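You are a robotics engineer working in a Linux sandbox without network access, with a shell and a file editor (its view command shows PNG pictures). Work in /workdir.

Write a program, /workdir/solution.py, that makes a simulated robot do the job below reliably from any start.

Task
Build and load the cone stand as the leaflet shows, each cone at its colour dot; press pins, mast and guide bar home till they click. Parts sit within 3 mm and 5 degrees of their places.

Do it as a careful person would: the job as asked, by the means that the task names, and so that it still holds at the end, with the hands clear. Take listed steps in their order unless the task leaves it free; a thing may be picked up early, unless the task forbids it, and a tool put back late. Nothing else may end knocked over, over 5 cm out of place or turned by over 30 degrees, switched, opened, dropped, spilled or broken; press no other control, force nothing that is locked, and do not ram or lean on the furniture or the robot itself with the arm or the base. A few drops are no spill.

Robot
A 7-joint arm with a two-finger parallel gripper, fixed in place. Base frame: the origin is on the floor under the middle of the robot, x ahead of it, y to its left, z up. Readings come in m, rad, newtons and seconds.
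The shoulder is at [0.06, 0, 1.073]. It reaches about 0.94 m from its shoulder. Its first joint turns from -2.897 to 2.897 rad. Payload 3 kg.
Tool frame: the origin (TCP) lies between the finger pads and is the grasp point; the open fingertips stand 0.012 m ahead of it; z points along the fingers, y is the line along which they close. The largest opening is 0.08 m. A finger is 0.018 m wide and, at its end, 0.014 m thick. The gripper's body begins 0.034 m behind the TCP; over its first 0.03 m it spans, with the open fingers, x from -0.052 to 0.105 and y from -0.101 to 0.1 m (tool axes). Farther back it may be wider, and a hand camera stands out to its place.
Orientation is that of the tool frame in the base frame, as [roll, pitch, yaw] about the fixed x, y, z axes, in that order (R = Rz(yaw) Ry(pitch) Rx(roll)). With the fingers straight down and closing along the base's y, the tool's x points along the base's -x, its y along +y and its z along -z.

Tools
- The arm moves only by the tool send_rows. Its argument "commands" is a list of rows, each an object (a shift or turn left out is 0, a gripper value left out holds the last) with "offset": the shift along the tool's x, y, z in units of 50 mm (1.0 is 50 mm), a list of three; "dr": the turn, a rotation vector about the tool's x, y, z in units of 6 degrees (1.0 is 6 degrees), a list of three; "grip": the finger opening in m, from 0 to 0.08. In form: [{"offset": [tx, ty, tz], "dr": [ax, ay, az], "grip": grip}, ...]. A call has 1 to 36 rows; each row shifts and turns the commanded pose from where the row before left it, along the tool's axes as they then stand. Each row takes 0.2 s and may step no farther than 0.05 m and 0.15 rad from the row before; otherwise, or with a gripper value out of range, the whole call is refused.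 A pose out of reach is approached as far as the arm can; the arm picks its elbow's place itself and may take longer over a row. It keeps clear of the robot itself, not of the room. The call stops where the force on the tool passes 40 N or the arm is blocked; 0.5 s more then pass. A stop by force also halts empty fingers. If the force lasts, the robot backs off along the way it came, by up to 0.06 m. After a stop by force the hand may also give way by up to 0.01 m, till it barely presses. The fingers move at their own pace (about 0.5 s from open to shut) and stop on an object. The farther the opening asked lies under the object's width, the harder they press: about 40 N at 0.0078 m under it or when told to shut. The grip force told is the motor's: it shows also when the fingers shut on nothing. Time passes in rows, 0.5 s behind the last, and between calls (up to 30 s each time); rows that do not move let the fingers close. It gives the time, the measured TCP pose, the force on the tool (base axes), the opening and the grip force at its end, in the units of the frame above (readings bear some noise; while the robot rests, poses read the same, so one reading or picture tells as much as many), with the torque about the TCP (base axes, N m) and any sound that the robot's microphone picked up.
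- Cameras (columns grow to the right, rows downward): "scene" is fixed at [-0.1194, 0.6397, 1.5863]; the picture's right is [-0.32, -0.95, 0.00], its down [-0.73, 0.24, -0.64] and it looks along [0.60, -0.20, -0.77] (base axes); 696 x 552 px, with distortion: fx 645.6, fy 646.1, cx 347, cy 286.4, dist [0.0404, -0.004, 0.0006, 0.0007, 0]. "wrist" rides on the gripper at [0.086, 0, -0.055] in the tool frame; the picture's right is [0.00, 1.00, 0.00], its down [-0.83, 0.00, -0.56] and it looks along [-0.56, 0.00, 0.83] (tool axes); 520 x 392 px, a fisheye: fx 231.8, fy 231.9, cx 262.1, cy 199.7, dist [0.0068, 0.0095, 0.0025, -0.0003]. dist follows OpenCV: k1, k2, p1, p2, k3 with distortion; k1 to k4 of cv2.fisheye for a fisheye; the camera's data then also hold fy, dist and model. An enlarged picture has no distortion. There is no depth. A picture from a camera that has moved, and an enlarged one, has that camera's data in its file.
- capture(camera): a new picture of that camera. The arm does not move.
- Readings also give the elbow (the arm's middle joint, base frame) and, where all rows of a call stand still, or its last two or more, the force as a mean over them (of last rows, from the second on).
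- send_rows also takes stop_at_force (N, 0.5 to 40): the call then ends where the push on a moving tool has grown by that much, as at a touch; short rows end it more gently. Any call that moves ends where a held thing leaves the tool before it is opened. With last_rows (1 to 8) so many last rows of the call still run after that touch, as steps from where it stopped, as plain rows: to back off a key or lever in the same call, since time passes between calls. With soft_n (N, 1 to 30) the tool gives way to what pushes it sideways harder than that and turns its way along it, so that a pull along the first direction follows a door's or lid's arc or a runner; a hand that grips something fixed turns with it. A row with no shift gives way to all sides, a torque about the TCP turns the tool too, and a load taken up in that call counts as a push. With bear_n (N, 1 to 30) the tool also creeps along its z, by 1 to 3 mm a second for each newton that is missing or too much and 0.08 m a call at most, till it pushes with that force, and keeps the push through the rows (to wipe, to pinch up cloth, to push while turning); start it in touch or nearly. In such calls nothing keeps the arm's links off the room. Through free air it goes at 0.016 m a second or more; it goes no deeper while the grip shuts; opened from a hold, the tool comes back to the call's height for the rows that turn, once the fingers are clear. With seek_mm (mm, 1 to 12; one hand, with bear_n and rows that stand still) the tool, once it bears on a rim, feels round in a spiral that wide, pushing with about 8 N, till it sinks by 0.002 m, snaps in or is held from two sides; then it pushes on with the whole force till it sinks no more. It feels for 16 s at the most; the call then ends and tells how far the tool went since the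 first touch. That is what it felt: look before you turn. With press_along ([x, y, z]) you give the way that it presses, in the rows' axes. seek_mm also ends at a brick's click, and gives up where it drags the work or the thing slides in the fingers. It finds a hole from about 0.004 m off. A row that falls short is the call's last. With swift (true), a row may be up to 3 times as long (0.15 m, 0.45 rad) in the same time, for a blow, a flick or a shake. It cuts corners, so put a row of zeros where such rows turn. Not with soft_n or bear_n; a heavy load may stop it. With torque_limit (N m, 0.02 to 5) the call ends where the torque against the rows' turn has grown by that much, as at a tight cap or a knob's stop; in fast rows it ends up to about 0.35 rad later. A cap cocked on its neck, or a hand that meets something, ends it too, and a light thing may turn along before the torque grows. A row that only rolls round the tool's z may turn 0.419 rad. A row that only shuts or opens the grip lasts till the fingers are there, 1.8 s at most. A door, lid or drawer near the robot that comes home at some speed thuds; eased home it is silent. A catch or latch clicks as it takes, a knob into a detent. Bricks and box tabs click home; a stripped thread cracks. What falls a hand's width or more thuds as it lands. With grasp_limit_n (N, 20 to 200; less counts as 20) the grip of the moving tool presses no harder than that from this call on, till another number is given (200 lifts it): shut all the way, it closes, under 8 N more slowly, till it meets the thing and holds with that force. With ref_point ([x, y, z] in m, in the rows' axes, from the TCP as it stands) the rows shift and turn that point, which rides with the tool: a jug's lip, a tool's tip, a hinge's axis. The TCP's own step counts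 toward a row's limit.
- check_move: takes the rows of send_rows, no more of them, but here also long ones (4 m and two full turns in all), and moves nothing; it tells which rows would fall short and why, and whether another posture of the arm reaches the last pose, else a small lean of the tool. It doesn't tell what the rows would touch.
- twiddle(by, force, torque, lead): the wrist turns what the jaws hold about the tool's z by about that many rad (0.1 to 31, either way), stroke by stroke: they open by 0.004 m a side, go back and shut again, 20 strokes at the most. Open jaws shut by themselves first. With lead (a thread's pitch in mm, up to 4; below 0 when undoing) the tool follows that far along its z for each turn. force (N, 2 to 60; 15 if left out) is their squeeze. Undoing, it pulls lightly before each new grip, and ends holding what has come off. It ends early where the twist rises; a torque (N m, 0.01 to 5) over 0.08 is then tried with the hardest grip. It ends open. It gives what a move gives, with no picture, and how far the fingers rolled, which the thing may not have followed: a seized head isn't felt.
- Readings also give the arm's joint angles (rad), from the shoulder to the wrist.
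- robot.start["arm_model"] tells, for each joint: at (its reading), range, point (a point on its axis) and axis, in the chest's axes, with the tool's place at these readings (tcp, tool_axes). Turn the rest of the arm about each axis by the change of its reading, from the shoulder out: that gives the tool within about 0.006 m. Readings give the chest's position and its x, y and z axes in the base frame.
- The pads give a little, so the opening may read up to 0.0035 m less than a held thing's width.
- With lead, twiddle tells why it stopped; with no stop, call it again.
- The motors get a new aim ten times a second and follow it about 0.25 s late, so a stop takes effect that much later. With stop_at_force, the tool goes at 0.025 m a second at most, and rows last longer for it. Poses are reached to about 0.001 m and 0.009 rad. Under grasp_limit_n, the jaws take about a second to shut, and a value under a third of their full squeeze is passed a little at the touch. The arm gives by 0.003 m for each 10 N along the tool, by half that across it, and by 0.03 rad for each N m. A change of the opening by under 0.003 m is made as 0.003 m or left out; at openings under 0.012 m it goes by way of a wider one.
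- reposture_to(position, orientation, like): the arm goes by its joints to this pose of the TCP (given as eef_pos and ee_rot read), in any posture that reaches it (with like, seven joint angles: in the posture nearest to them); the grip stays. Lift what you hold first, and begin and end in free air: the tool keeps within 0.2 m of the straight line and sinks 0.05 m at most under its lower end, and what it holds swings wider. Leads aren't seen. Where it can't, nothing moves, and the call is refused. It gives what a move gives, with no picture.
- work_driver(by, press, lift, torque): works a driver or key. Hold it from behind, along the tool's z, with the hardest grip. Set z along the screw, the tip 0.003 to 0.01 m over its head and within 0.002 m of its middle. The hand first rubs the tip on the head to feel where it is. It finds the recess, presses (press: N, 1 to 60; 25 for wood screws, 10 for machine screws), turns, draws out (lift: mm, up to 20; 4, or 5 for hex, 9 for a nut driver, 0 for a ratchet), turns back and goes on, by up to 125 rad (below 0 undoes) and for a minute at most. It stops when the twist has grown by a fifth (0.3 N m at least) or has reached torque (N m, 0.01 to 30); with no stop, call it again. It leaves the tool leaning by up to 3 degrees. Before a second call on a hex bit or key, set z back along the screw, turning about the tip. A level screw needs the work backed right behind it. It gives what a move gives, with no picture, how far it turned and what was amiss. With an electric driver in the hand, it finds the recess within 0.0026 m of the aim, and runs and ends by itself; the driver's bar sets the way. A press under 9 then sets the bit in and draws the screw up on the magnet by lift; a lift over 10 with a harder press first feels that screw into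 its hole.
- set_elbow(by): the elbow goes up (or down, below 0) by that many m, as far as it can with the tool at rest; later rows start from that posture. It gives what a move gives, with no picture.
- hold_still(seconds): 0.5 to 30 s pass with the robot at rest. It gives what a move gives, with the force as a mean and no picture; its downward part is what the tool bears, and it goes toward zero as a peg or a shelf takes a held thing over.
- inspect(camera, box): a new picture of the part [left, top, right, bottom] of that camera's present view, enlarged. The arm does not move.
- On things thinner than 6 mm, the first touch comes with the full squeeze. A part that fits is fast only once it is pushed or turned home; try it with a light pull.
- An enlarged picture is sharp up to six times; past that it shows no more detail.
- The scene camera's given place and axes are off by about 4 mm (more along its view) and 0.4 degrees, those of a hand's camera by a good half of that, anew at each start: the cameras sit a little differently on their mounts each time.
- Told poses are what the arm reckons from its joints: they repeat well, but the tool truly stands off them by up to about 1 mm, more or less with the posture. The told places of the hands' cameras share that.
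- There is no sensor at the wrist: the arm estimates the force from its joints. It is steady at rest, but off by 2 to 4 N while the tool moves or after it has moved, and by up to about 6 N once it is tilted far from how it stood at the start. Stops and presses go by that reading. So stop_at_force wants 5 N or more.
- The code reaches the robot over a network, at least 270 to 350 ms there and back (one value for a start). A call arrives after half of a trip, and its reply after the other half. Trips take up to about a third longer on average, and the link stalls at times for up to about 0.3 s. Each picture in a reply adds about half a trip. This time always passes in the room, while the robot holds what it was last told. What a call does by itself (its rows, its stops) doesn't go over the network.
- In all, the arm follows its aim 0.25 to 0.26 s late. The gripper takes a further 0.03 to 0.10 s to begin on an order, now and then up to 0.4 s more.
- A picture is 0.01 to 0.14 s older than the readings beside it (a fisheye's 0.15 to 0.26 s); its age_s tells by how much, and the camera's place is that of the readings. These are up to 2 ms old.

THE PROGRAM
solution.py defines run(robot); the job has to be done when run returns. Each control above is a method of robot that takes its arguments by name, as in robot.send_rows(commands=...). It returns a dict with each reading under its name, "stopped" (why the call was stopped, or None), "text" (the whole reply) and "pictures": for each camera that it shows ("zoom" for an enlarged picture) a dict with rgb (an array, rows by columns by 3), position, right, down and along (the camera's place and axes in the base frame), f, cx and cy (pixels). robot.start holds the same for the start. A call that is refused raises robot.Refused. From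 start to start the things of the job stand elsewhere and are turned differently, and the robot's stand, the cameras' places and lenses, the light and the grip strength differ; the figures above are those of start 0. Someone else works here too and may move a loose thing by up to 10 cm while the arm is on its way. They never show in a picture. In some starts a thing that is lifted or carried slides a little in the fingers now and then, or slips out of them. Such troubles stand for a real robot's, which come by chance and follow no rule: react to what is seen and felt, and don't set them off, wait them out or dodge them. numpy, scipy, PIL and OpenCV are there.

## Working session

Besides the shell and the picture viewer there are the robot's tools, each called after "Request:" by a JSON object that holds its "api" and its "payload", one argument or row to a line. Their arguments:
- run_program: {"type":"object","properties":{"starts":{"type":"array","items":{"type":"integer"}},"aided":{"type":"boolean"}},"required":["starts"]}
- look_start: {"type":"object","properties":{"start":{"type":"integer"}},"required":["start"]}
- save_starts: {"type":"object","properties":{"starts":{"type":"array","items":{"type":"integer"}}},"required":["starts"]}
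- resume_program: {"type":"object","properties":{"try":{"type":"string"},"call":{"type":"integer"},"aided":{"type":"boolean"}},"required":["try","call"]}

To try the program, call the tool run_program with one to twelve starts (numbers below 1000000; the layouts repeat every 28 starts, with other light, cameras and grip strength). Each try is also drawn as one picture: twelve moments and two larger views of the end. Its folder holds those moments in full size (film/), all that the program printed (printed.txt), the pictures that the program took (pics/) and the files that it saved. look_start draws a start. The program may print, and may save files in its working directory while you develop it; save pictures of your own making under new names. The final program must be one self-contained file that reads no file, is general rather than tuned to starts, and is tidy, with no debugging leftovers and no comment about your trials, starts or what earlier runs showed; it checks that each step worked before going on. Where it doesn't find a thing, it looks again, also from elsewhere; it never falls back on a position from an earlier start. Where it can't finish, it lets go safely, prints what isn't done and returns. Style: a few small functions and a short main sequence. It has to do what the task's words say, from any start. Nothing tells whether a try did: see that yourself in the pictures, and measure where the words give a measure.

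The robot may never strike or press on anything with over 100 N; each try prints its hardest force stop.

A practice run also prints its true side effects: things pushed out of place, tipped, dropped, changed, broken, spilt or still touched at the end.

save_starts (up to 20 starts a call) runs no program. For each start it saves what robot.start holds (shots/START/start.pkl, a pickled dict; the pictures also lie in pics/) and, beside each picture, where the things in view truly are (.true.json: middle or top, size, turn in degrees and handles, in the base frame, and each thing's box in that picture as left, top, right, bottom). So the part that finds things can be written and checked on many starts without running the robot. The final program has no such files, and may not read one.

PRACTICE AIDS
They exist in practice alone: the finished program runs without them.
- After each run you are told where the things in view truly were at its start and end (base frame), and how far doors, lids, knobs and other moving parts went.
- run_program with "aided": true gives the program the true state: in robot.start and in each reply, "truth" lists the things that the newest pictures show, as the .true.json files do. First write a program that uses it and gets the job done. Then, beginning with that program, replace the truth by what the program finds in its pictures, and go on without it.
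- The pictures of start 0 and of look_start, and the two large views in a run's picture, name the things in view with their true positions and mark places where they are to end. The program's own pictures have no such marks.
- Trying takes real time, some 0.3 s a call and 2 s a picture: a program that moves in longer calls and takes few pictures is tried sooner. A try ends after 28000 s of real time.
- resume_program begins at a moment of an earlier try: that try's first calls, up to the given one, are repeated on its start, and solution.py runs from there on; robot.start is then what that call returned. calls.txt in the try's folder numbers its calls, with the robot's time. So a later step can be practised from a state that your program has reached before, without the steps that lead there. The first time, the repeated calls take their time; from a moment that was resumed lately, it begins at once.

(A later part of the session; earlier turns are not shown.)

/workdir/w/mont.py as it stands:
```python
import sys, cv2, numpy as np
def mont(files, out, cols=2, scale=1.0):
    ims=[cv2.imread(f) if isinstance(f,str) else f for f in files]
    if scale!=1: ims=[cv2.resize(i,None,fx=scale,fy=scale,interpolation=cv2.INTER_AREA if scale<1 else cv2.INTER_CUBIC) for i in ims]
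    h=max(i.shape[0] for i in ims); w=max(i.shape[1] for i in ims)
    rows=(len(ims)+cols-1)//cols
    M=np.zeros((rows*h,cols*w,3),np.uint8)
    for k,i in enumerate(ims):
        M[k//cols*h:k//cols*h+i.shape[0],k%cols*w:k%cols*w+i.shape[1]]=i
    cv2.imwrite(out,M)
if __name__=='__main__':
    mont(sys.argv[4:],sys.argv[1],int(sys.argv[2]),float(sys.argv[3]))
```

```bash
cd /workdir && cat src/90_job*
```

```text
# ---------------------------------------------------------------- handling one part

TOUCH = 8  # newtons


def pinch(arm, kind):
    """Shut the fingers on a part; the tool's pose.  Felt would pinch its peg, so it is held lightly and lifted at once."""
    down, tool, up = arm.pose, arm.measured, arm.pose.shifted(Z * 17 * MM)
    for opening in kind.squeezes:
        if not arm.follow([arm.pose, arm.pose, up, up], grip=opening, grasp_limit_n=20):
            arm.go(up, grip=opening)
        if arm.holds(kind):
            return tool
        note("  EMPTY", arm.opening)
        arm.grip(kind.opening)
        arm.go(down, stop_at_force=TOUCH)
    if not kind.squeezes:
        arm.grip(0)
    if not arm.holds(kind):
        raise Trouble("the fingers shut on nothing")
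    return arm.measured


def sight(bench, part, above):
    """The part as close pictures show it: from over it and, where that leaves doubt, from the side too."""
    arm, kind = bench.arm, part.kind
    bench.travel(above, grip=kind.opening)
    views = arm.looks(part)
    seen, quality = refit(part, views, (3, 0.7), (1.5, 2), tries=6)
    if kind is BAR or quality < 0.8 * kind.clear:
        note("doubt", f"q {quality:.2f}")
        views += bench.side_looks(part, above)
        bench.travel(above)
        guesses = [part, recognise(seen, views, kind.sure)[0] if kind is BAR else seen]
        seen, quality = likelier([refit(guess, views, (4, 4), (2, 2), tries=6) for guess in guesses], views)
    note("pick", f"q {quality:.2f}", bench.base.inv.R @ (seen.middle - part.middle) * 1e3, angle(seen.pose.axis, part.pose.axis) / DEG)
    keep("pick", views, part, seen)
    if quality < 0.2:
        raise Trouble("it is no longer where it was")
    return seen if part.upright else end_for_end(seen, views)


def pick(bench, part, grasp):
    """Look again at a part and take it; False if it is too far from where it was thought to be for this grasp."""
    arm, kind = bench.arm, part.kind
    note("PICK", tell(part), f"cost {grasp.cost:.2f} rise {grasp.rise * 1e3:.0f}", round(yaw_of((bench.base.inv @ grasp.pose).R) / DEG), round(angle(grasp.pose.axis, -Z) / DEG))
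    rise = part.skin[:, 2].max() + 20 * MM - grasp.pose(np.concatenate(fingers(kind.opening)))[:, 2].min()
    seen = sight(bench, part, grasp.pose.shifted(Z * rise))
    if np.linalg.norm(seen.core - part.core, axis=1).max() > 6 * MM:
        note("REPLAN", tell(seen))
        part.pose = levelled(seen, bench.base).pose
        return False
    goal = (grasp.pose.shifted(seen.middle - part.middle) if kind.round and part.upright
            else seen.pose @ part.pose.inv @ grasp.pose) @ Pose(-arm.centre)
    arm.go(Pose((*goal.p[:2], arm.pose.p[2]), goal.R))
    arm.go(goal.shifted(-Z * 3 * MM * (kind.thin and grasp.rise > 8 * MM)), stop_at_force=TOUCH)
    if arm.measured.p[2] > goal.p[2] + 2.5 * MM:
        bench.bumps.append(arm.measured(np.concatenate([finger[finger[:, 2] > 9 * MM] for finger in fingers(arm.opening)])))
        raise Trouble("the fingers met something")
    tool = pinch(arm, kind)
    note("grip", arm.opening, arm.reading["gripper_force"], (tool.p - goal.p) * 1e3)
    end = min(seen.ends, key=lambda one: np.linalg.norm(one.pose(Z * kind.grips[0][0]) - tool.p))
    bench.loose.remove(part)
    bench.load, bench.refuge = Part(kind, squared(Part(kind, tool.inv @ end.pose)).pose.shifted(arm.centre)), tool
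    return True


def in_hand(arm, load):
    """The load as pictures show it in the fingers, where it may have slid or turned."""
    kind, sway = load.kind, 6 if load.kind.round else 2.5
    pivot, by_sleeve = Pose(load.pose(load.pose.inv.p * (kind is BAR, 0, 1))), kind is BAR and abs(load.along[1]) > 0.5
    if not arm.holds(kind):
        raise Trouble("it has slipped from the fingers")

    def near(pose, views, sway, tries):
        """Neither the size of squashed felt nor the look along the guide bar tells how far off they are."""
        blind = kind in (PAD, BAR) and not by_sleeve
        frame = arm.pose @ Pose(pivot.p, turn(Y * np.arctan(load.pose.axis[0] / load.pose.axis[2]) * blind))
        turns = (1.5, sway, 0) if kind.round else (1.5, sway, 1.5) if by_sleeve else (0.3, sway, 0.5)
        pose, quality = fit(kind.held or kind.shape, pose, views, frame, (0.1 if blind else 1.5, 0.5, 3), turns, tries=tries)
        share = shown(Part(kind, pose), views) / shown(Part(kind, arm.pose @ load.pose), views)
        return pose, quality * min(1.1 * share, 1) ** 2

    def closely(pose):
        """A turn about the grip is hard to see, so it is only believed if it fits clearly better than a slide."""
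        views, grip = arm.looks(Part(kind, pose)), load.pose.inv(pivot.p)
        keep("hand", views, Part(kind, arm.pose @ load.pose), Part(kind, pose))
        slid = near(Pose(pose(grip), arm.pose.R @ load.pose.R) @ Pose(-grip), views, 0.4, 8)
        turned = near(pose, views, sway, 8)
        return turned if turned[1] > slid[1] + 0.05 else slid

    pose, quality = closely(arm.pose @ load.pose)
    q0 = quality
    if quality < 0.8 * kind.clear:
        steps, tilts = np.arange(-10, 11, 5) * MM, np.arange(-60, 61, 2 * sway) * DEG
        slips = [arm.pose @ pivot.nudged(slip) @ pivot.inv @ load.pose
                 for slip in np.r_[grid(steps, [0], steps, [0], [0], [0]), grid([0], [0], steps[1:], [0], tilts, [0])]]
        wide = [arm.look(np.concatenate([slip(kind.shape.at[::20]) for slip in slips]))]
        pose, quality = fittest([(pose, quality), closely(fittest(near(slip, wide, sway, 0) for slip in slips)[0])])
    new = Part(kind, arm.pose.inv @ pose)
    note("hand", f"q {q0:.2f} {quality:.2f}", (new.pose(Z * load.pose.inv.p[2]) - load.pose(Z * load.pose.inv.p[2])) * 1e3, (new.pose.p - load.pose.p) * 1e3, Rotation.from_matrix(new.pose.R @ load.pose.R.T).as_rotvec() / DEG, arm.opening, arm.reading["gripper_force"])
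    if quality < kind.clear / (4 if by_sleeve else 3):
        raise Trouble("it is not to be seen in the fingers")
    if kind is PIN and quality > 0.8 * kind.clear:
        arm.centre = new.pose(Z * new.pose.inv.p[2]) * Y
    return new


def hover(bench, seat, height):
    """Carry the load to some height over its seat and see how it sits in the fingers; the plan to release it."""
    for _ in range(3):
        planned, release = bench.load, plan_release(bench.arm.joints, bench.relief(), bench.load, seat, 6 * MM)
        if release.pose is None:
            raise Trouble("there is no room to set it down")
        bench.travel(release.pose.shifted(seat.pose.axis * height * seat.upright + Z * (20 * MM - release.rise * bool(height))))
        bench.refuge = bench.refuge if height else release.pose
        bench.load = in_hand(bench.arm, planned)
        if angle(planned.pose.axis, bench.load.pose.axis) < 6 * DEG:
            return release
    raise Trouble("it keeps turning in the fingers")


def aligned(tool, load, target):
    """The tool pose, turned as little as can be, that brings the load to the target."""
    now = tool @ load.pose
    R = swing(now.axis, target.pose.axis) @ now.R
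    if not load.kind.round:
        R = max((target.pose.R @ spin.R for spin in load.kind.spins), key=lambda other: np.trace(other.T @ R))
    return Pose(target.pose.p, R) @ load.pose.inv


def held_well(load):
    """Whether the fingers close on a part's axis, rather than holding it by their very tips."""
    return np.linalg.norm(load.pose.inv.p[:2]) < 6 * MM


def peck(arm, seated, foot, entry):
    """Try for a hole at spots along the camera's line of sight.  Feeling round would only bend a long or slanting hold."""
    ahead, height = unit(-seated.R[:, 0] * (1, 1, 0)), entry + 8 * MM
    for step in np.array([0, -1, 1, -2, 2, -3, 3]) * 1.5 * MM:
        spot = seated.shifted(ahead * step)
        arm.settle(spot.shifted(Z * height), foot)
        arm.go(spot, step=0.7 * MM, stop_at_force=6)
        note("peck", step * 1e3, (arm.measured.p[2] - seated.p[2]) * 1e3, arm.reading["ft_force"])
        if arm.measured.p[2] - spot.p[2] < 7 * MM:
            return
        height = max(arm.measured.p[2] - spot.p[2], entry) + 5 * MM
        arm.go(spot.shifted(Z * height))


def insert(bench, target):
    """Line the load up over the target by sight and lower it with a light touch; the tool's pose once it is in."""
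    arm, kind, up = bench.arm, target.kind, target.pose.axis
    entry = kind.entry - kind.seat
    for reach, aside in ((3, 0), (5, 1.2), (7, -1.2)):
        rise = hover(bench, target, entry).rise
        seated, foot, arm.clicked = aligned(arm.pose, bench.load, target), bench.load.pose.p, False
        if kind is MAST or kind is PIN and angle(seated.axis, -up) > 25 * DEG:
            peck(arm, seated @ Pose(Y * aside * MM), foot, entry)
        else:
            arm.settle(seated.shifted(up * (entry + 8 * MM)), foot)
            arm.go(seated.shifted(up * (rise or -2 * MM)), stop_at_force=TOUCH)
            if kind is not PAD and abs(arm.measured.p[2] - seated.p[2] - entry) < 3 * MM:
                arm.feel(-up, reach)
                note("seek", arm.reading["stopped"])
        note("down", f"{(arm.measured.p[2] - seated.p[2]) * 1e3:.1f} of {rise * 1e3:.1f}", (bench.base.inv.R @ (arm.measured(bench.load.pose.p) - target.pose.p))[:2] * 1e3, arm.reading["ft_force"], arm.clicked, round(yaw_of((bench.base.inv @ seated).R) / DEG), round(angle(seated.axis, -Z) / DEG))
        if arm.measured.p[2] - seated.p[2] < kind.slide + (12 if held_well(bench.load) else 7) * MM:
            return Pose(arm.measured.p, seated.R)
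    raise Trouble("it does not go in")


def press(arm, seated):
    """Push down harder and harder, making up for how the arm bends, till it clicks."""
    for _ in range(9):
        straight = Pose((*seated.p[:2], arm.measured.p[2]), seated.R)
        gave = arm.go((straight @ arm.measured.inv @ arm.pose).shifted(-Z * 3 * MM))
        note("press", (arm.measured.p - seated.p) * 1e3, arm.reading["ft_force"], arm.clicked)
        if arm.clicked or not gave:
            break
    arm.go(Pose((*seated.p[:2], arm.measured.p[2]), seated.R))


def let_go(bench):
    """Ease the grip so that the part can settle, open and lift clear.  From the guide bar the fingers draw back first."""
    arm, kind = bench.arm, bench.load.kind
    for opening in (arm.opening + 4 * MM, max(kind.opening, arm.opening + 0.01)):
        arm.grip(min(opening, 0.08))
    bench.load = None
    back = arm.pose.shifted(-arm.pose.axis * 0.03 * (kind is BAR))
    arm.go(back, Pose((*back.p[:2], arm.pose.p[2] + 0.06), back.R))


def check(bench, target):
    """See where the part that was just let go at the target has come to rest."""
    views = [bench.arm.look(target.skin)]
    if target.kind is MAST and target.planted:
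        views += bench.side_looks(target, bench.arm.pose)
    seen, quality = refit(target, views, (0.3 if target.planted else 2, 1), (2, 2), tries=6)
    note("check", f"q {quality:.2f}", bench.base.inv.R @ (seen.pose.p - target.pose.p) * 1e3, bench.base.inv.R @ seen.pose.axis / DEG)
    keep("check", views, target, seen)
    if quality < 0.2:
        raise Trouble("it is not where it was put")
    if target.planted and not bench.arm.clicked:
        seen = end_for_end(seen, views)
    bench.loose.append(seen)
    bench.suspects = [seen]
    return seen


def fit_part(bench, part, grasp, target):
    """Take a part to its target.  One that is held by the very fingertips is left to be pressed with a new grip."""
    bench.suspects = [part, target]
    if not pick(bench, part, grasp):
        return
    seated = insert(bench, target)
    pressed = part.kind.clicks and held_well(bench.load)
    if pressed:
        press(bench.arm, seated)
        if part.kind is BAR and not bench.arm.clicked:
            raise Trouble("it does not click onto the mast")
    let_go(bench)
    seen = check(bench, target)
    if not seen.sits_at(target):
        if bench.arm.clicked or not part.kind.clicks:
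            raise Trouble("it does not sit right")
    elif part.kind is MAST and pressed and not bench.arm.clicked:
        seen.pose = seen.flipped.pose  # its ends look alike, but only its foot clicks


def move_part(bench, part, grasp, spot):
    """Take a part to a free spot and lower it till it touches."""
    arm = bench.arm
    bench.suspects = [part, spot]
    if not pick(bench, part, grasp):
        return
    rise = hover(bench, spot, 0).rise
    down = aligned(arm.pose, bench.load, spot).shifted(Z * max(rise - 4 * MM, -2 * MM))
    arm.go(down.shifted(Z * 20 * MM))
    arm.go(down, stop_at_force=TOUCH)
    arm.go(arm.measured)
    let_go(bench)
    check(bench, spot)
    bench.loose[-1] = levelled(bench.loose[-1], bench.base)


def put_back(bench):
    """If the fingers still hold something, lower it where it was taken or where there is room, and let go."""
    arm = bench.arm
    if bench.load and arm.holds(bench.load.kind):
        with suppress(Trouble):
            bench.travel(bench.refuge.shifted(Z * 35 * MM))
        arm.go(Pose((*arm.pose.p[:2], bench.refuge.p[2]), arm.pose.R), stop_at_force=TOUCH)
        let_go(bench)
    bench.load = None


# ---------------------------------------------------------------- making room

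def easy(part):
    """The most that a plan for a part should cost."""
    return 2.8 if part.upright else AWKWARD


def due(bench, kind):
    """The targets of the jobs up to the first one for a kind of part."""
    return [bench.target(*job) for job in bench.jobs[:[kind for kind, _ in bench.jobs].index(kind) + 1]]


def onward(bench, part, place):
    """The grasp that would take a loose part from some place to its target, once that is due."""
    *earlier, target = due(bench, part.kind)
    return plan_grasp(bench.arm.joints, bench.relief([*earlier, place], without=[part]), place, target)


def within_reach(bench, part, without):
    """A tool pose that would lift a part from where it is if some others were gone."""
    relief = bench.relief([part], without)
    return next(filter(None, (plan_hold(bench.arm.joints, relief, hold).pose for hold in holds(part, part))), None)


def set_aside(bench, part, keep_clear=()):
    """Move a part to a free spot from which it can go on easily, standing if that can be done, or else into the open."""
    relief, room, stopgaps = bench.relief(), bench.relief(due(bench, part.kind)[:-1], without=[part]), []
    for points in keep_clear:
        room.add(points)
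    can_lie = not part.upright if part.kind is BAR else part.kind is not PAD
    for lying in itertools.compress((False, True), (not part.kind.sunk, can_lie)):
        spots = free_spots(room, part, lying)
        for count in (15, 15, 30, 30) if lying else (5, 10):
            plans = [(plan_grasp(bench.arm.joints, relief, part, spot), spot) for spot in itertools.islice(spots, count)]
            plans = [(onward(bench, part, spot).cost, grasp, spot) for grasp, spot in plans if grasp.pose]
            stopgaps += plans
            for cost, grasp, spot in sorted(plans, key=lambda plan: np.round(plan[0] + plan[1].cost / 2)):
                if cost < 0.9 * easy(spot):
                    move_part(bench, part, grasp, spot)
                    return True
    if stopgaps and not part.upright and not same_place(part, stopgaps[0][2]):
        move_part(bench, part, *stopgaps[0][1:])
        return True
    return False


def push(bench, part, start, end):
    """Push a part along with shut fingers, and see where it went."""
    arm, shift = bench.arm, end.p - start.p
    bench.suspects = [part, Part(part.kind, part.pose.shifted(shift))]
    note("PUSH", tell(part), bench.base.inv.R @ shift * 1e3, (bench.base.inv @ start).p * 1e3, round(yaw_of((bench.base.inv @ start).R) / DEG), round(angle(start.axis, -Z) / DEG))
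    bench.travel(start.shifted(Z * 0.04), grip=0)
    arm.look(part.skin)
    arm.settle(start.shifted(Z * 0.04))
    if arm.go(start, stop_at_force=TOUCH):
        arm.go(start.shifted(shift + unit(shift) * 7 * MM), stop_at_force=TOUCH)
    note("pushed", (bench.base.inv @ arm.measured).p * 1e3, arm.reading["stopped"])
    arm.go(arm.pose.shifted(Z * 0.03 - unit(shift) * 4 * MM))
    bench.search()


def plan_shove(bench, part, without):
    """The tool poses that push a part from a wall or a post and then take it.  What may roll is pushed lengthwise."""
    relief, along, barred = bench.relief(without=[part, *without]), unit(part.along * (1, 1, 0)), set()
    if part.lying or part.kind is BAR:
        ways = [sign * way for way in (bench.base.R[:, 0], along) if abs(way @ along) > 0.75 for sign in (1, -1)]
    else:
        ways = [bench.base.R @ turn(Z * bearing * DEG) @ X for bearing in range(0, 360, 45) if part.kind in (PAD, HOLDER)]
    inner = part.core[3:-3] if part.kind.thin else 0.85 * part.skin[::10] + 0.15 * part.middle
    for distance, (number, way) in itertools.product(np.arange(0.04, 0.3, 0.02), enumerate(ways)):
        moved = Part(part.kind, part.pose.shifted(way * distance))
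        clear = number not in barred and relief.lift(np.concatenate(dotted(inner, inner + way * distance, 3 * MM)), 0) < 0
        level = abs(relief.lift(moved.middle[None], 0) - relief.lift(part.middle[None], 0)) < 2 * MM
        start = clear and level and bench.safe(moved) and plan_push(bench.arm.joints, relief, part, way * distance)
        if not start:
            barred.add(number)
        elif grasp := within_reach(bench, moved, [part, *without]):
            return [start, start.shifted(way * distance), grasp]
    return []


def stir(bench, part):
    """With no plan left, push a part a little, some way that has more room; False if the fingers cannot get at it."""
    relief, random = bench.relief(without=[part]), np.random.default_rng()

    def crowding(shift):
        heights = [relief.lift((part.core + shift)[:, None], margin * MM) for margin in (4, 14, 40, 80)]
        return np.mean(heights) + random.normal() * 2 * MM

    for shift in sorted(0.035 * np.c_[ROUND[::4], np.zeros(12)] @ bench.base.R.T, key=crowding)[:7]:
        start = bench.safe(part.moved(shift, 0 * Z)) and plan_push(bench.arm.joints, relief, part, shift)
        if start:
            push(bench, part, start, start.shifted(shift))
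            return True
    return False


def dig_out(bench, part):
    """Push a part to where it can be taken, or set aside the nearest loose part that keeps the hand from it."""
    poses, gone = plan_shove(bench, part, []), []
    if poses:
        push(bench, part, *poses[:2])
        return True
    for other in sorted(bench.loose, key=lambda other: np.linalg.norm(other.middle - part.middle))[1:13]:
        grasp = within_reach(bench, part, [*gone, other])
        poses = [grasp] * 2 if grasp else plan_shove(bench, part, [*gone, other])
        if not poses:
            gone.append(other)
        elif set_aside(bench, other, [pose(hand(part.kind.opening)) for pose in poses + bench.arm.joints.line(*poses[:2])]):
            return True
    return False


def make_way(bench, parts):
    """Help on one of some parts that cannot go straight to their targets; False if there is no way to."""
    stuck = [part for part in parts if not within_reach(bench, part, [])]
    return any(set_aside(bench, part) for part in parts if part not in stuck) or any(dig_out(bench, part) for part in stuck)


# ---------------------------------------------------------------- the job

def book(bench, jobs):
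    """Strike off a job whose part sits at its place and, where it has to, has clicked.  Note how pins and mast lean."""
    for part, (kind, post) in itertools.product(bench.loose, jobs):
        if part.sits_at(bench.target(kind, post)) and (bench.arm.clicked or not kind.clicks):
            bench.loose.remove(part)
            bench.fitted[kind, post], bench.arm.clicked = part, False
            if kind.sunk:
                foot, pose = bench.posts[post].p, part.pose
                bench.posts[post] = Pose(foot, swing(pose.axis, pose(Z * kind.length) - foot) @ pose.R)
            return True
    return False


def install(bench, jobs):
    """Work on the handiest of some jobs.  A part that has fallen on the base would be in the way, so it goes first."""
    targets, relief = [bench.target(*job) for job in jobs], bench.relief()
    parts = [part for part in bench.loose if part.kind in dict(jobs)]
    parts = [part for part in parts if (np.abs(bench.base.inv(part.core)[:, :2]) < (0.15, 0.03)).all(1).any()] or parts
    plans = [(part, plan_grasp(bench.arm.joints, relief, part, target), target) for part in parts
             for target in [min((one for one in targets if one.kind is part.kind), key=lambda one: not same_place(part, one))]]
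    part, grasp, target = min(plans, key=lambda plan: plan[1].cost, default=(None, NO_CHOICE, None))
    if grasp.cost < AWKWARD or not make_way(bench, parts):
        if grasp.pose:
            fit_part(bench, part, grasp, target)
        elif not any(stir(bench, part) for part in parts if not part.upright or part.kind is PAD):
            bench.suspects = parts
            raise Trouble("it is not in sight and within reach")


def advance(bench):
    """Take one step; True if a job is done.  The cones and the mast would shut the guide bar in, so it is freed first."""
    jobs = [job for job in bench.jobs if job[0].shape is bench.jobs[0][0].shape]
    if book(bench, jobs):
        return True
    bars = [part for part in bench.loose if part.kind is BAR and len(jobs) == 4 and jobs[0][0] in CONES]
    if not make_way(bench, [bar for bar in bars if onward(bench, bar, bar).cost > easy(bar)]):
        install(bench, jobs)
    return False


def do_next_job(bench):
    """Keep at it till one more part is fitted.  After any trouble the hand is emptied and the table searched."""
    troubles, upset, bench.bumps = [], False, []
    for _ in range(25):
        try:
            if upset:
                put_back(bench)
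                bench.search()
            upset = False
            if advance(bench):
                return
        except (Trouble, bench.arm.robot.Refused) as trouble:
            note("TROUBLE", trouble)
            troubles, upset = [*troubles, str(trouble)], True
            if len(troubles) > 9 or troubles.count(str(trouble)) > 4:
                break
    raise Trouble(f"{bench.jobs[0][0].name}: " + "; ".join(dict.fromkeys(troubles or ["it does not go home"])))


def run(robot):
    bench = Bench(robot)
    try:
        bench.take_stock()
        while bench.jobs:
            do_next_job(bench)
        print("The stand is built and loaded.")
    except Exception as trouble:
        note("END", traceback.format_exc())
        put_back(bench)
        print(f"Stopped ({trouble}). Not fitted:", ", ".join(kind.name for kind, _ in bench.jobs) or "any part")
    if bench.leaflet:
        with suppress(Trouble):
            bench.travel(bench.base @ PERCH)
```

```bash
cd /workdir && cat src/10_head* src/20_shapes* src/25_kit* src/40_fit*
```

```text
"""Build and load the overlock cone stand: pins, felt pads, holders, cones, mast, guide bar.

Parts are found with the wrist camera by fitting their outlines, measured again in the hand,
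set down by feel and checked by sight.  Lengths are in metres and angles in radians.
"""
import itertools
from collections import namedtuple
from contextlib import suppress
from dataclasses import dataclass

import cv2
import numpy as np
from scipy import ndimage
from scipy.optimize import least_squares
from scipy.spatial import cKDTree
from scipy.spatial.transform import Rotation

MM = 0.001
DEG = np.pi / 180
X, Y, Z = np.eye(3)


class Trouble(Exception):
    """A step did not work."""


# ---------------------------------------------------------------- geometry

def unit(v):
    return v / np.maximum(np.linalg.norm(v, axis=-1, keepdims=True), 1e-12)


def turn(vector):
    return cv2.Rodrigues(np.asarray(vector, float))[0]


def angle(a, b):
    return np.arccos(np.clip(unit(a) @ unit(b), -1, 1))


def swing(a, b):
    """The shortest rotation that takes direction a to direction b."""
    return turn(unit(np.cross(a, b)) * angle(a, b))


def heading(axis):
    """Axes with this z and a level y."""
    return turn(Z * np.arctan2(axis[1], axis[0])) @ turn(Y * angle(axis, Z))


def grid(*ranges):
    return np.array(list(itertools.product(*ranges)), float)


class Pose:
    """A place p and axes R; pose @ pose chains them and pose(points) maps points."""

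    def __init__(self, p, R=np.eye(3)):
        self.p, self.R = np.array(p, float), np.array(R, float)

    def __matmul__(self, other):
        return Pose(self(other.p), self.R @ other.R)

    def __call__(self, points):
        return np.asarray(points) @ self.R.T + self.p

    @property
    def inv(self):
        return Pose(-self.p @ self.R, self.R.T)

    @property
    def axis(self):
        return self.R[:, 2]

    def shifted(self, by):
        return Pose(self.p + by, self.R)

    def nudged(self, step):
        """Shifted by step[:3] and turned by step[3:], in its own axes."""
        return self @ Pose(step[:3], turn(step[3:]))


# ---------------------------------------------------------------- shapes

Shape = namedtuple("Shape", "skin bulk at along face_a face_b convex sharp")
ROUND = np.array([(np.cos(a), np.sin(a)) for a in np.arange(48) * 7.5 * DEG])


def oblong(width, depth, chamfer=0):
    x, y = width / 2, depth / 2
    half = np.array([(x, y - chamfer), (x - chamfer, y), (chamfer - x, y), (-x, y - chamfer)])
    return np.r_[half, -half][::1 if chamfer else 2]


def dotted(start, end, pitch):
    count = max(int(np.ceil(np.linalg.norm(end - start, axis=-1).max() / pitch)), 1)
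    return np.linspace(start, end, 2 * count + 1)[1::2]


def solid(section, profile, pose=Pose((0, 0, 0)), pitch=2 * MM):
    """Points on the skin and the edges of a cross-section swept along a profile of (scale, height) in mm.

    The profile runs up the outside.  Its first and last entries only tell how the faces go on.
    """
    rings = np.array([np.c_[section * s, np.full(len(section), z)] for s, z in profile]) * MM
    after = np.roll(rings, -1, 1)
    faces = unit(np.cross(after[:-1] - rings[1:], after[1:] - rings[:-1]))
    found = []

    def add(start, end, a, b, convex):
        found.extend((at, unit(end - start), a, b, convex, a @ b < 0.8) for at in dotted(start, end, pitch))

    for i, j in itertools.product(range(1, len(rings) - 1), range(len(section))):
        below, above = faces[i - 1, j], faces[i, j]
        add(rings[i, j], after[i, j], below, above, (rings[i + 1, j] - rings[i, j]) @ below < 0)
        if i < len(rings) - 2 and profile[i + 1][1] > profile[i][1]:
            add(rings[i, j], rings[i + 1, j], faces[i, j - 1], above, True)
    loops = dotted(rings, after, pitch).swapaxes(0, 1)
    skin = np.concatenate([dotted(a, b, pitch).reshape(-1, 3) for a, b in zip(loops, loops[1:])])
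    skin = skin[np.unique(np.round(2 * skin / pitch), axis=0, return_index=True)[1]]
    at, along, a, b, convex, sharp = map(np.array, zip(*found))
    return Shape(pose(skin), [], pose(at), along @ pose.R.T, a @ pose.R.T, b @ pose.R.T, convex, sharp)


def joined(*solids, bulk=()):
    """One shape of several.  `bulk` lists boxes inside it, as ranges in mm, that hide the edges behind them."""
    return Shape(*map(np.concatenate, zip(*solids)))._replace(bulk=[np.transpose(box) * MM for box in bulk])


def edges_of(shape, chosen):
    return Shape(shape.skin, shape.bulk, *(column[chosen] for column in shape[2:]))


def block(x, y, z, pitch=4):
    """Points on the faces of a box that spans the given ranges in mm."""
    points = grid(*(np.linspace(a, b, int(np.ceil((b - a) / pitch)) + 1) for a, b in (x, y, z)))
    return points[(points == points.min(0)).any(1) | (points == points.max(0)).any(1)] * MM


# ---------------------------------------------------------------- the kit

# The base's frame has its origin in the middle of its top, x along the row of holes and y toward the mast.
# A part's own frame has its origin under its foot and z along its axis.
BOARD, TABLE, TABLE_EDGE = -22 * MM, -32 * MM, -195 * MM
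HOLES = grid([-117, -39, 39, 117], [0], [0]) * MM
DOTS = HOLES - 34.5 * MM * Y
SOCKET = np.array([0, 58, 0]) * MM
RACK = grid([-135, -85, -35, 15], [-101], [-21.5]) * MM
PEGS = grid([235, 327], [39, 129], [-15]) * MM
STAND = np.array([165, 129, -22]) * MM
FIXTURES = np.r_[block((-392, 392), (-152, 172), (-23, -22), 2), block((-156, 156), (-41, 41), (-1, 0), 2),
                 block((-20, 20), (41, 74), (9, 10), 2), block((-152, 32), (-113, -89), (-11, -10), 2),
                 block((152, 178), (116, 142), (1, 2), 2), block((-113, -101), (122, 146), (-5, -4), 2),
                 block((41, 53), (122, 146), (-5, -4), 2),
                 *(peg + solid(ROUND, [(18, -2), (18, 0), (4, 0), (4, 8), (0, 8)]).skin for peg in PEGS)]

PIN_SHAPE = solid(ROUND, [(0, 0), (3, 0), (4, 1.5), (4, 82.5), (2.4, 85), (0, 85)])
PIN_ENDS = (solid(ROUND, [(0, 0), (3, 0), (4, 1.5), (4, 4), (4, 5)], pitch=MM),
            solid(ROUND, [(4, 80), (4, 81), (4, 82.5), (2.4, 85), (0, 85)], pitch=MM))
PAD_SHAPE, SQUASHED_PAD = (solid(ROUND * (1, squash), [(4.5, 1), (5.5, 0), (28, 0), (28, 8), (5.5, 8), (4.5, 7)])
                           for squash in (1, 0.94))
HOLDER_SHAPE = joined(solid(ROUND, [(4.4, 1), (4.4, 0), (18, 0), (18, 6), (12.5, 40), (12.4, 40.5)]),
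                      solid(ROUND, [(10.5, 39), (10.5, 40), (4.4, 40), (4.4, 39)]))
CONE_SHAPE = solid(ROUND, [(0, 0), (26.3, 0), (26.3, 6), (27.6, 16.8), (21.3, 91), (12.2, 101.5), (11.5, 110),
                           (8.4, 110), (8.4, 100)])
MAST_SHAPE = solid(oblong(12, 8, 1), [(0, 0), (0.8, 0), (1, 1), (1, 209), (0.8, 210), (0, 210)])
BAR_SHAPE = joined(solid(oblong(12, 9, 1.8), [(0, -130), (1, -130), (1, 130), (0, 130)],
                         Pose(Z * 20.8 * MM, np.c_[Y, Z, X]), 4 * MM),
                   solid(oblong(19.3, 15.4), [(0, 0), (1, 0), (1, 16.2), (0, 16.2)], pitch=MM),
                   *(solid(ROUND[::4], ROUND[np.arange(0, 56, 4) % 48] * 0.9 + (5, 0),
                           Pose(hole + Z * 30.2 * MM, np.c_[Z, X, Y])) for hole in HOLES),
                   bulk=[((-129, 129), (-5, 5), (17.3, 24.3)), ((-9.3, 9.3), (-7.3, 7.3), (0.4, 16))])

# Colours: log red over green, log blue over green and log brightness, each against the board's wood, and tolerances.
COLOURS = {"table": ((-0.21, 0.08, -0.2), (0.09, 0.12, 0.7)), "green": ((-1.0, -0.3, -1.2), (0.55, 0.3, 0.9)),
           "white": ((-0.11, 0.19, 0.2), (0.08, 0.09, 0.22)), "grey": ((-0.11, 0.25, -0.3), (0.08, 0.08, 0.25)),
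           "black": ((-0.03, 0.12, -1.8), (0.22, 0.22, 0.9)),
           "purple": ((0.65, 0.8, -0.85), (0.35, 0.38, 0.8)), "yellow": ((0.12, -0.95, -0.6), (0.2, 0.5, 0.8)),
           "teal": ((-0.87, 0.17, -0.75), (0.42, 0.2, 0.8)), "red": ((1.0, 0.14, -1.1), (0.45, 0.22, 0.8))}


@dataclass(eq=False)
class Kind:
    name: str
    shape: Shape
    length: float  # twice the height of its middle
    width: float
    opening: float  # of the fingers, to take it
    grips: list  # where it can be held, the best first: how far over its foot, and from how many degrees round its axis
    seat: float  # how far over the base its foot ends
    entry: float = 70 * MM  # how far over the base its foot first meets what it goes onto or into
    slide: float = 0  # how far it may be left to slide down by itself
    sunk: float = 0  # how much of it is hidden where it stands
    squeezes: tuple = ()  # if it is soft, the openings that may hold it, to be tried in turn
    rolls: tuple = (0,)  # how far it lets the closing fingers rock it, in degrees
    offsets: tuple = (0,)  # how far off its middle it can be carried
    topples: float = 90  # by how many degrees, when it falls over
    round: bool = True
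    thin: bool = False
    clicks: bool = False
    reversible: bool = False
    colour: str = None
    clear: float = 0.6  # how well its outline fits a close picture
    sure: float = 0.48  # a fit in pictures from farther off that leaves no doubt
    held: Shape = None  # its shape in the fingers, if they squash it

    @property
    def spins(self):
        """The turns round its axis that leave it as it was."""
        count = 24 if self.round else 2
        return [Pose((0, 0, 0), turn(Z * 2 * np.pi * i / count)) for i in range(count)]

    @property
    def long_way(self):
        return np.eye(3)[np.ptp(self.shape.skin, axis=0).argmax()]


ROCKING = (0, 10, -10, 20, -20)
PIN = Kind("pin", PIN_SHAPE, 0.085, 0.008, 0.024, [(0.075, 0), (0.045, 0), (0.012, 0)], -0.015, entry=0, sunk=0.018,
           thin=True, clicks=True, clear=0.7, sure=0.56)
PAD = Kind("felt pad", PAD_SHAPE, 0.008, 0.056, 0.08, [(0.009, 0)], 0, slide=0.045, reversible=True,
           squeezes=(0.052, 0.0515, 0.051, 0.05, 0.049), colour="grey", held=SQUASHED_PAD)
HOLDER = Kind("holder", HOLDER_SHAPE, 0.04, 0.033, 0.057, [(0.028, 0), (0.012, 0)], 0.008, slide=0.035, rolls=ROCKING,
              colour="black")
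CONES = [Kind(colour + " cone", CONE_SHAPE, 0.11, 0.046, 0.07, [(0.083, 0), (0.055, 0)], 0.008, slide=0.003,
              colour=colour) for colour in ("purple", "yellow", "teal", "red")]
MAST = Kind("mast", MAST_SHAPE, 0.21, 0.012, 0.03, grid((0.198, 0.15, 0.11, 0.06, 0.012), (0, 90)), -0.016,
            entry=0.01, sunk=0.036, round=False, thin=True, clicks=True, clear=0.48, sure=0.38)
BAR = Kind("guide bar", BAR_SHAPE, 0.0416, 0.015, 0.039, [(0.021, 0), (-0.001, 90), (0.003, 90)], 0.178, entry=0.194,
           rolls=ROCKING, offsets=(0, 0.06, -0.06, 0.095, -0.095), topples=100, round=False, thin=True, clicks=True,
           colour="white", clear=0.42, sure=0.5)


@dataclass(eq=False)
class Part:
    kind: Kind
    pose: Pose

    @property
    def middle(self):
        return self.pose(Z * self.kind.length / 2)

    @property
    def upright(self):
        return self.pose.axis[2] > 0.95

    @property
    def planted(self):
        return self.upright and self.kind.sunk > 0

    @property
    def lying(self):
        return abs(self.pose.axis[2]) < 0.7

    @property
    def flipped(self):
        return Part(self.kind, self.pose @ Pose(Z * self.kind.length, turn(X * np.pi)))

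    @property
    def ends(self):
        """The part and, if either end may go first, the part turned over."""
        return [self, self.flipped][:1 + self.kind.reversible]

    @property
    def skin(self):
        return self.pose(self.kind.shape.skin)

    @property
    def along(self):
        return self.pose.R @ self.kind.long_way

    @property
    def core(self):
        """Points on a line through the part, the long way."""
        return self.middle + np.outer(np.linspace(-0.45, 0.45, 31), self.along) * np.ptp(self.skin @ self.along)

    def moved(self, shift, spin):
        """The part shifted, and turned about its middle."""
        return Part(self.kind, Pose(self.middle + shift, turn(spin)) @ Pose(-self.middle) @ self.pose)

    def sits_at(self, target):
        """Only a cone has play to the side, so for the others a miss that way is mostly the camera's."""
        miss = (self.middle - target.middle) * (1 if self.kind in CONES else (0.5, 0.5, 1))
        return self.kind is target.kind and np.linalg.norm(miss) < 2.6 * MM and any(
            angle(end.pose.axis, target.pose.axis) < 4 * DEG for end in self.ends)


# ---------------------------------------------------------------- fitting outlines to pictures

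STEPS = np.arange(-12, 13)
CHANCE = 0.15  # how well an outline fits where there is no such thing


def outline(shape, pose, view):
    """The edge points that a camera sees, and their outward normals across the line of sight."""
    sight = pose.inv(view.pose.p) - shape.at
    a, b = (shape.face_a * sight).sum(1) > 0, (shape.face_b * sight).sum(1) > 0
    keep = np.flatnonzero(((a != b) & shape.convex) | (a & b & shape.sharp))
    for box in shape.bulk:
        walls = (box[:, None] - shape.at[keep]) / sight[keep]
        keep = keep[np.maximum(walls.min(0).max(1), 0) > walls.max(0).min(1)]
    keep = keep[view.shows(view.pixels(pose(shape.at[keep])))]
    normal = unit(np.cross(shape.along[keep], sight[keep]))
    normal *= np.where(((shape.face_a[keep] + shape.face_b[keep]) * normal).sum(1) < 0, -1, 1)[:, None]
    return pose(shape.at[keep]), normal @ pose.R.T


def edge_strength(view, points, normals, step):
    """Edges met across each outline point: their offsets (in steps) and strengths (0 to 1)."""
    at = view.pixels(points)
    across = view.pixels(points + normals * step) - at
    image = view.blurred(0.6 * np.median(np.linalg.norm(across, axis=1)))
    line = at[:, None] + across[:, None] * np.arange(STEPS[0] - 2, STEPS[-1] + 3)[:, None]
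    aside = across[:, None, ::-1] * (1.5, -1.5)
    left, right = sample(image, line + aside), sample(image, line - aside)
    seen = (left + right + sample(image, line)) / 3
    level = np.sqrt(np.median(seen.mean(2), axis=1)[:, None] / 128 + 0.1)
    change = np.linalg.norm(seen[:, 2:] - seen[:, :-2], axis=2) / level
    slant = np.linalg.norm(left - right, axis=2)[:, 1:-1] / level
    before, here, after = change[:, :-2], change[:, 1:-1], change[:, 2:]
    offset = STEPS + np.clip((after - before) / (2 * np.maximum(2 * here - before - after, 1e-6)), -0.5, 0.5)
    clear = np.maximum(here - slant[:, 1:-1], 0) ** 2
    return offset, clear / (clear + 12 ** 2) * (here >= before) * (here > after)


def best_step(slopes, offsets, strengths, so_far, wide):
    """The step of the pose that brings most outline points onto edges, and how well each then lies on one."""
    table = np.pad(np.minimum(ndimage.gaussian_filter1d(strengths, 1, axis=1, mode="constant"), 0.4), ((0, 0), (1, 1)))

    def best(tries):
        index = np.clip(np.round(tries @ slopes.T) - STEPS[0] + 1, 0, len(STEPS) + 1).astype(int)
        return tries[(table[np.arange(len(table)), index].mean(1) - 0.002 * ((so_far + tries) ** 2).sum(1)).argmax()]

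    def near(width):
        return strengths * np.exp(-0.5 * ((offsets - (slopes @ step)[:, None]) / width) ** 2)

    step, random = np.zeros(6), np.random.default_rng(0)
    for scale in np.array([1, 0.5, 0.25])[:3 * wide] * min(1, 9 / np.abs(slopes).sum(1).mean()):
        step = best(np.r_[[step], step + random.normal(size=(400, 6)) * scale])
    for way in np.linalg.eigh(slopes.T @ slopes)[1].T[::-1]:
        step = best(step + np.linspace(-8, 8, 17)[:, None] * way / max(np.abs(slopes @ way).max(), 5))
    for width in (2, 1.5, 1.5, 1, 1, 1):
        pull = near(width)
        weight = pull.sum(1) / (pull.sum(1) + 0.3) / (4 * width ** 2)
        aim = (pull * offsets).sum(1) / (pull.sum(1) + 1e-9)
        step = np.linalg.solve((slopes.T * weight) @ slopes + np.eye(6), slopes.T @ (weight * aim) - so_far)
    return step, near(2).max(1)


def descend(shape, guess, views, frame, spread, finest):
    """Step from coarse edges to fine ones; the pose reached, and the share of the outline that lies on an edge."""
    local, total = frame.inv @ guess, np.zeros(6)
    sway = np.linalg.norm(np.cross(local(shape.at)[::7, None], np.diag(spread[3:])), axis=2).max()
    pitch = max(np.linalg.norm(spread[:3]) + sway, 4 * finest) / 6
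    for stage, pitch in enumerate([pitch, *np.geomspace(pitch, finest, 2 + int(np.log2(max(pitch / finest, 1))))]):
        now, found = frame.nudged(total * spread), []
        for view in views:
            at, normal = outline(shape, now @ local, view)
            if len(at):
                slopes = np.c_[normal @ now.R, np.cross(at - now.p, normal) @ now.R] * spread / pitch
                found.append((slopes, *edge_strength(view, at, normal, pitch)))
        if sum(len(one[0]) for one in found) < 20:
            return guess, 0.0
        step, on_edge = best_step(*map(np.concatenate, zip(*found)), total, stage < 2)
        total = total + step
    return frame.nudged(total * spread) @ local, float(on_edge.sum() / (len(on_edge) + 30))


def fit(shape, guess, views, frame, shifts, turns, finest=0.15 * MM, tries=0):
    """The pose that lays the outline on the pictures' edges, and how well it does.

    The guess may be off by about `shifts` (mm) along and `turns` (degrees) round the axes of `frame`.
    Further tries set out from near the guess and from near the best pose so far.
    """
    spread, random = np.r_[np.multiply(shifts, MM), np.multiply(turns, DEG)], np.random.default_rng(0)
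    best = descend(shape, guess, views, frame, spread, finest)
    for number in range(tries):
        start = frame.nudged(random.normal(size=6) * spread * 0.7 * (number > 0)) @ frame.inv @ (guess, best[0])[number % 2]
        best = fittest([best, descend(shape, start, views, frame, 0.4 * spread, finest)])
    return best


def refit(part, views, shifts, turns, finest=0.15 * MM, tries=0):
    """The part where the pictures show it, and how well it fits.  It may be off across and up, in lean and in yaw."""
    kind, shape = part.kind, part.kind.shape
    frame = Pose(part.middle, turn(Z * np.arctan2(part.along[1], part.along[0])))
    if part.planted:
        frame.p, shape = part.pose(Z * kind.sunk / 2), edges_of(shape, shape.at[:, 2] > kind.sunk)
    turns = (turns[0] * (4 if kind is BAR else 1), turns[0], 0 if kind.round and part.upright else turns[1])
    pose, quality = fit(shape, part.pose, views, frame, (shifts[0], *shifts), turns, finest, tries)
    return Part(kind, pose), quality


def fittest(fits):
    return max(fits, key=lambda one: one[1])


def shown(part, views):
    """How much of a part's outline is in sight.  A pose must not win by hiding much of it."""
    return 1 + sum(len(outline(part.kind.shape, part.pose, view)[0]) for view in views)


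def likelier(fits, views):
    """The best of some fits of one part.  A long thin one fits as well when slid out of the pictures, so that counts."""
    sizes = np.array([shown(part, views) if part.kind.thin else 1 for part, _ in fits])
    return fits[np.argmax([quality - CHANCE for _, quality in fits] * np.minimum(1.1 * sizes / sizes.max(), 1))]


def end_for_end(part, views):
    """A pin has to go in by its blunt end, and only the outlines of its ends tell which that is."""
    def quality(pin):
        return sum(fit(end, pin.pose, views, pin.pose, (0.4, 0.4, 1), (0, 0, 0), 0.1 * MM, 3)[1] for end in PIN_ENDS)

    return part.flipped if part.kind is PIN and quality(part.flipped) > quality(part) + 0.03 else part
```

```bash
cd /workdir && cat w/t115.py; cat w/dbg.py; cat w/dev.py; cat src/30_camera*; ls runs | tail -30
```

```text
import glob,re,numpy as np,collections
rows=collections.defaultdict(list)
for f in sorted(glob.glob('runs/0[56]*/notes.txt')):
    if f[5:8]<'052': continue
    kind=None; L=open(f).read().split('\n')
    for i,l in enumerate(L):
        m=re.search(r'PICK (\w+)',l)
        if m: kind=m[1]; tilt=l.split()[-1]
        m=re.search(r'\] hand q ([\d.]+) ([\d.]+) \[([^\]]*)\] \[[^\]]*\] \[([^\]]*)\] ([\d.]+)',l)
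        if m:
            d=np.array(m[3].split(),float); nxt=[x for x in L[i+1:i+14] if re.search(r'\] (down|check|TROUBLE|hand|PICK)',x)]
            rows[kind].append((f.split('/')[1],l.split(']')[0][1:],float(m[1]),float(m[2]),d,np.array(m[4].split(),float),tilt,m[5],nxt[:2]))
for kind,th in (('felt',0.48),('guid',0.336)):
    R=rows[kind]; print(kind,len(R),'wide',sum(r[2]<th for r in R),'q0 pct',np.percentile([r[2] for r in R],[2,10,25,50]))
    for r in R:
        if r[2]<th+0.005 and (r[3]>r[2]) or abs(r[4][0])>1.2: print('  ',r[0],r[1],r[2],r[3],r[4],r[5],'tilt',r[6],r[7],'|',' | '.join(x.split('] ',1)[1][:38] for x in r[8]))


import pickle, traceback
np.set_printoptions(precision=1,suppress=True,linewidth=200)
_N=[0]; _B=[None]; _DROP=[None]; _RNG=[None]; _LEFT=[0]
_INJECT={}; _MOST=0
def note(*a):
    with open('notes.txt','a') as f: print(f'[{_N[0]}]',*[round(x,4) if isinstance(x,float) else x for x in a],file=f)
def tell(p):
    b=_B[0].base
    return p.kind.name[:4].strip()+'(%.0f,%.0f,%.0f|%.0f^%.0f)'%(*b.inv(p.middle)*1e3,angle(p.pose.axis,Z)/DEG,np.arctan2(*(b.R.T@p.pose.R@p.kind.long_way)[1::-1])/DEG)
def _cold(x):
    if isinstance(x,View): return ('view',dict(x.__dict__,told=(x.told.p,x.told.R),pose=(x.pose.p,x.pose.R),blurs={},rgb=cv2.imencode('.png',x.rgb)[1],hidden=np.packbits(x.hidden),shape=x.hidden.shape))
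    if isinstance(x,Pose): return ('pose',(x.p,x.R))
    if isinstance(x,Part): return ('part',(x.kind.name,x.pose.p,x.pose.R))
    if isinstance(x,(list,tuple)): return ('list',[_cold(y) for y in x])
    return ('raw',x)
def keep(tag,*a):
    with open('log.pkl','ab') as f: pickle.dump((tag,_N[0],_cold(a)),f)
_init=Bench.__init__
def _new(s,r): _init(s,r); _B[0]=s
Bench.__init__=_new
_pick=pick
def pick(bench,part,grasp):
    _DROP[0]=None
    if not _pick(bench,part,grasp): return False
    if _LEFT[0]>0 and _RNG[0].random()<_INJECT.get(part.kind.name.split()[-1],0): _DROP[0]=int(_RNG[0].integers(2,12)); _LEFT[0]-=1
    return True
class _Spy:
    def __init__(s,r): s.r=r; s.start=r.start; s.Refused=r.Refused
    def __getattr__(s,name):
        def call(**k):
            drop=name=='send_rows' and _DROP[0] is not None
            if drop:
                rows=[dict(r) for r in k['commands']]; i=min(_DROP[0],len(rows)-1); _DROP[0]=None
                rows[i]['grip']=min(_B[0].arm.opening+0.014,0.08); k=dict(commands=rows[:i+2]); note('  INJECT',i,'of',len(rows))
            r=getattr(s.r,name)(**k); _N[0]+=1
            if drop: r=dict(r,stopped='injected',gripper_force=0.0)
            if r.get('stopped') and 'as was asked' not in r['stopped']: note('  STOPPED',r['stopped'][:200])
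            if r.get('heard'): note('  HEARD',r['heard'])
            for key in r:
                if 'reach' in key: note('  REACH',key,r[key])
            if 'joint angles' in r: keep('q',name,list(r['joint angles']),list(r['eef_pos']),list(r['ee_rot']),r['gripper_width'],r['gripper_force'],r['time_s'])
            if r.get('truth'): keep('truth',str(r['truth']))
            return r
        return call
_advance=advance
def advance(b):
    keep('state',b.loose,list(b.fitted.values()),[(k.name,i) for k,i in b.jobs],b.posts,b.arm.mount,b.base,b.stations,b.arm.offset,b.arm.pose,b.arm.clicked,b.suspects)
    return _advance(b)
_stock=Bench.take_stock
def _take(b):
    _stock(b); keep('start',{k:v for k,v in b.arm.robot.start.items() if k!='truth'},b.furniture)
Bench.take_stock=_take
_SEED=[0]
_run=run
def run(robot):
    _RNG[0]=np.random.default_rng(int(robot.start['pictures']['wrist']['rgb'].sum())+_SEED[0]); _LEFT[0]=_MOST
    try: _run(_Spy(robot))
    except Exception: print(traceback.format_exc()[-900:])
import glob,pickle,sys,json,time
sys.path.insert(0,'/workdir/w')
from mont import mont
for _f in sorted(glob.glob('/workdir/src/[0-9]*.py')): exec(compile(open(_f).read(),_f,'exec'))
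np.set_printoptions(precision=4,suppress=True,linewidth=170)
def draw(view,items,scale=1):
    im=cv2.resize(view.rgb[...,::-1],None,fx=scale,fy=scale,interpolation=cv2.INTER_CUBIC).copy()
    for it in items:
        edges,pose=it[:2]; col=it[2] if len(it)>2 else (0,255,0)
        at,n=outline(edges,pose,view)
        for u in (view.pixels(at)+0.5)*scale-0.5: cv2.circle(im,tuple(np.round(u*16).astype(int).tolist()),10,col,-1,cv2.LINE_AA,4)
    return im
def thaw(d):
    v=View.__new__(View); v.__dict__.update(d); v.told=Pose(*d['told']); v.pose=v.told; v.blurs={}; return v
def survey(n,run='009'):
    D=pickle.load(open(f'runs/{run}_start{n}/log.pkl','rb'))
    V={t:thaw(d) for t,d,w in D['log']}; guess=Pose(*D['base'])
    S=[(v,m[1]) for t,v in V.items() if t.startswith('base') for m in [find_marks(v,0.77)] if m]
    base,mount,err=measure_base(guess,S)
    for v in V.values():
        v.pose=v.told.nudged(mount)
        if v.model=='fisheye':
            r,c=np.indices(v.hidden.shape); v.hidden[np.hypot(c-v.centre[0],r-v.centre[1])>1.08*v.f[0]]=1
        for b in [PALM,*fingers(0.08)]: v.hide((v.told@LENS.inv)(b))
    return V,base,mount,err,S
def truth(n):
    T=json.load(open(f'shots/{n%28}/pics/000_scene.true.json'))['things']+json.load(open(f'shots/{n%28}/pics/000_wrist.true.json'))['things']
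    return list({tuple(t['centre']):t for t in T}.values())
KINDS={k.name:k for k in COUNTS}
def note(*a): print(*a)
def keep(*a): pass
BASE=[None]
def tell(p): return p.kind.name[:4].strip()+'(%.0f,%.0f,%.0f|%.0f^%.0f)'%(*BASE[0].inv(p.middle)*1e3,angle(p.pose.axis,Z)/DEG,np.arctan2(*(BASE[0].R.T@p.pose.R@p.kind.long_way)[1::-1])/DEG)
def _warm(x):
    t,d=x
    if t=='view':
        v=View.__new__(View); v.__dict__.update(d); v.told=Pose(*d['told']); v.pose=Pose(*d['pose']); v.rgb=cv2.imdecode(d['rgb'],1); v.hidden=np.unpackbits(d['hidden'])[:d['shape'][0]*d['shape'][1]].reshape(d['shape']); v.blurs={}; return v
    if t=='pose': return Pose(*d)
    if t=='part': return Part(KINDS[d[0]],Pose(*d[1:]))
    if t=='list': return [_warm(y) for y in d]
    return d
def log(run,tags=None):
    f=open(glob.glob(f'runs/{run}/log.pkl')[0],'rb')
    while True:
        try: t,n,a=pickle.load(f)
        except EOFError: return
        if tags is None or t in tags: yield (t,n,*_warm(a))
def realign(old,view):
    """an old picture as if taken from the place of a new one (for logs whose stations differ)"""
    rows, cols = np.indices(view.hidden.shape)
    flat=(np.stack([cols,rows],-1)-view.centre)/view.f
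    t=np.linalg.norm(flat,axis=-1,keepdims=True)
    ray=np.concatenate([np.sinc(t/np.pi)*flat,np.cos(t)],-1)@view.pose.R.T
    pts=view.pose.p+ray*np.clip((0.76-view.pose.p[2])/np.minimum(ray[...,2:],-0.2),0,1)
    return lambda im: sample(im,np.stack([cols,rows],-1)+old.pixels(pts)-view.pixels(pts))
def true_at(run,n,base):
    T={}
    for t,m,s in log(run,['truth']):
        if n-13<=m<=n:
            for th in eval(s): T[th['name'],tuple(np.round(np.array(th['centre'])/0.004))]=th
    return [(th['name'],base.inv(th['centre'])*1e3,th.get('tilt')) for th in T.values()]
def fitted_at(run,n): return [b for t,m,v,a,b in log(run,['check']) if m<=n]
# ---------------------------------------------------------------- pictures

class View:
    """A picture and its camera, corrected by `mount` (a shift and a turn in the camera's axes)."""

    def __init__(self, data, mount=np.zeros(6)):
        u, _, v = np.linalg.svd(np.stack([data["right"], data["down"], data["along"]], 1))
        self.told = Pose(data["position"], u @ v)
        self.pose = self.told.nudged(mount)
        self.f = np.array([data["f"], data.get("fy", data["f"])])
        self.centre = np.array([data["cx"], data["cy"]])
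        self.model, self.dist = data.get("model"), data.get("dist")
        self.rgb, self.blurs = data["rgb"], {}
        self.hidden = np.zeros(self.rgb.shape[:2], np.uint8)
        if self.model == "fisheye":
            rows, columns = np.indices(self.hidden.shape)
            self.hidden[np.hypot(columns - data["cx"], rows - data["cy"]) > 1.08 * data["f"]] = 1

    def pixels(self, points):
        q = self.pose.inv(points)
        if self.model == "fisheye":
            r = np.maximum(np.hypot(q[..., 0], q[..., 1]), 1e-9)
            t = np.arctan2(r, q[..., 2])
            flat = q[..., :2] * (t * np.polyval([*self.dist[::-1], 1], t * t) / r)[..., None]
        else:
            flat = q[..., :2] / np.maximum(q[..., 2:], 1e-3)
            if self.model:
                flat = flat * (1 + self.dist[0] * (flat ** 2).sum(-1, keepdims=True))
        return flat * self.f + self.centre

    def on_level(self, pixels, height):
        """The points at a height that the pixels show (not for the fisheye)."""
        flat = (pixels - self.centre) / self.f
        if self.model:
            flat = flat / (1 + self.dist[0] * (flat ** 2).sum(-1, keepdims=True))
        rays = np.c_[flat, np.ones(len(flat))] @ self.pose.R.T
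        return self.pose.p + rays * (height - self.pose.p[2]) / np.minimum(rays[:, 2:], -1e-3)

    def hide(self, points):
        """Leave out what the hull of these points covers."""
        points = points[self.pose.inv(points)[:, 2] > 0.005]
        if len(points):
            hull = cv2.convexHull(np.clip(self.pixels(points), -30000, 30000).astype("i4"))
            cv2.fillConvexPoly(self.hidden, hull, 1)

    def shows(self, pixels):
        height, width = self.hidden.shape
        x, y = np.moveaxis(np.round(pixels).astype(int), -1, 0)
        inside = (x > 1) & (y > 1) & (x < width - 2) & (y < height - 2)
        return inside & (self.hidden[np.clip(y, 0, height - 1), np.clip(x, 0, width - 1)] == 0)

    def blurred(self, sigma):
        level = max(-1, round(2 * np.log2(sigma)))
        if level not in self.blurs:
            self.blurs[level] = cv2.GaussianBlur(self.rgb.astype("f4"), (0, 0), 2 ** (level / 2))
        return self.blurs[level]


def sample(image, pixels):
    """The image's values at a table of pixels."""
    return cv2.remap(image, pixels.astype("f4"), None, cv2.INTER_LINEAR, borderMode=cv2.BORDER_REPLICATE)


060_start16
060_start17
060_start18
060_start19
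060_start20
060_start21
061_start22
061_start23
061_start24
061_start25
061_start26
061_start27
061_start44
061_start49
063_start42
063_start46
063_start47
063_start50
063_start52
063_start55
063_start77
063_start80
064_start108
064_start43
064_start45
064_start48
064_start51
064_start53
064_start54
064_start70
```

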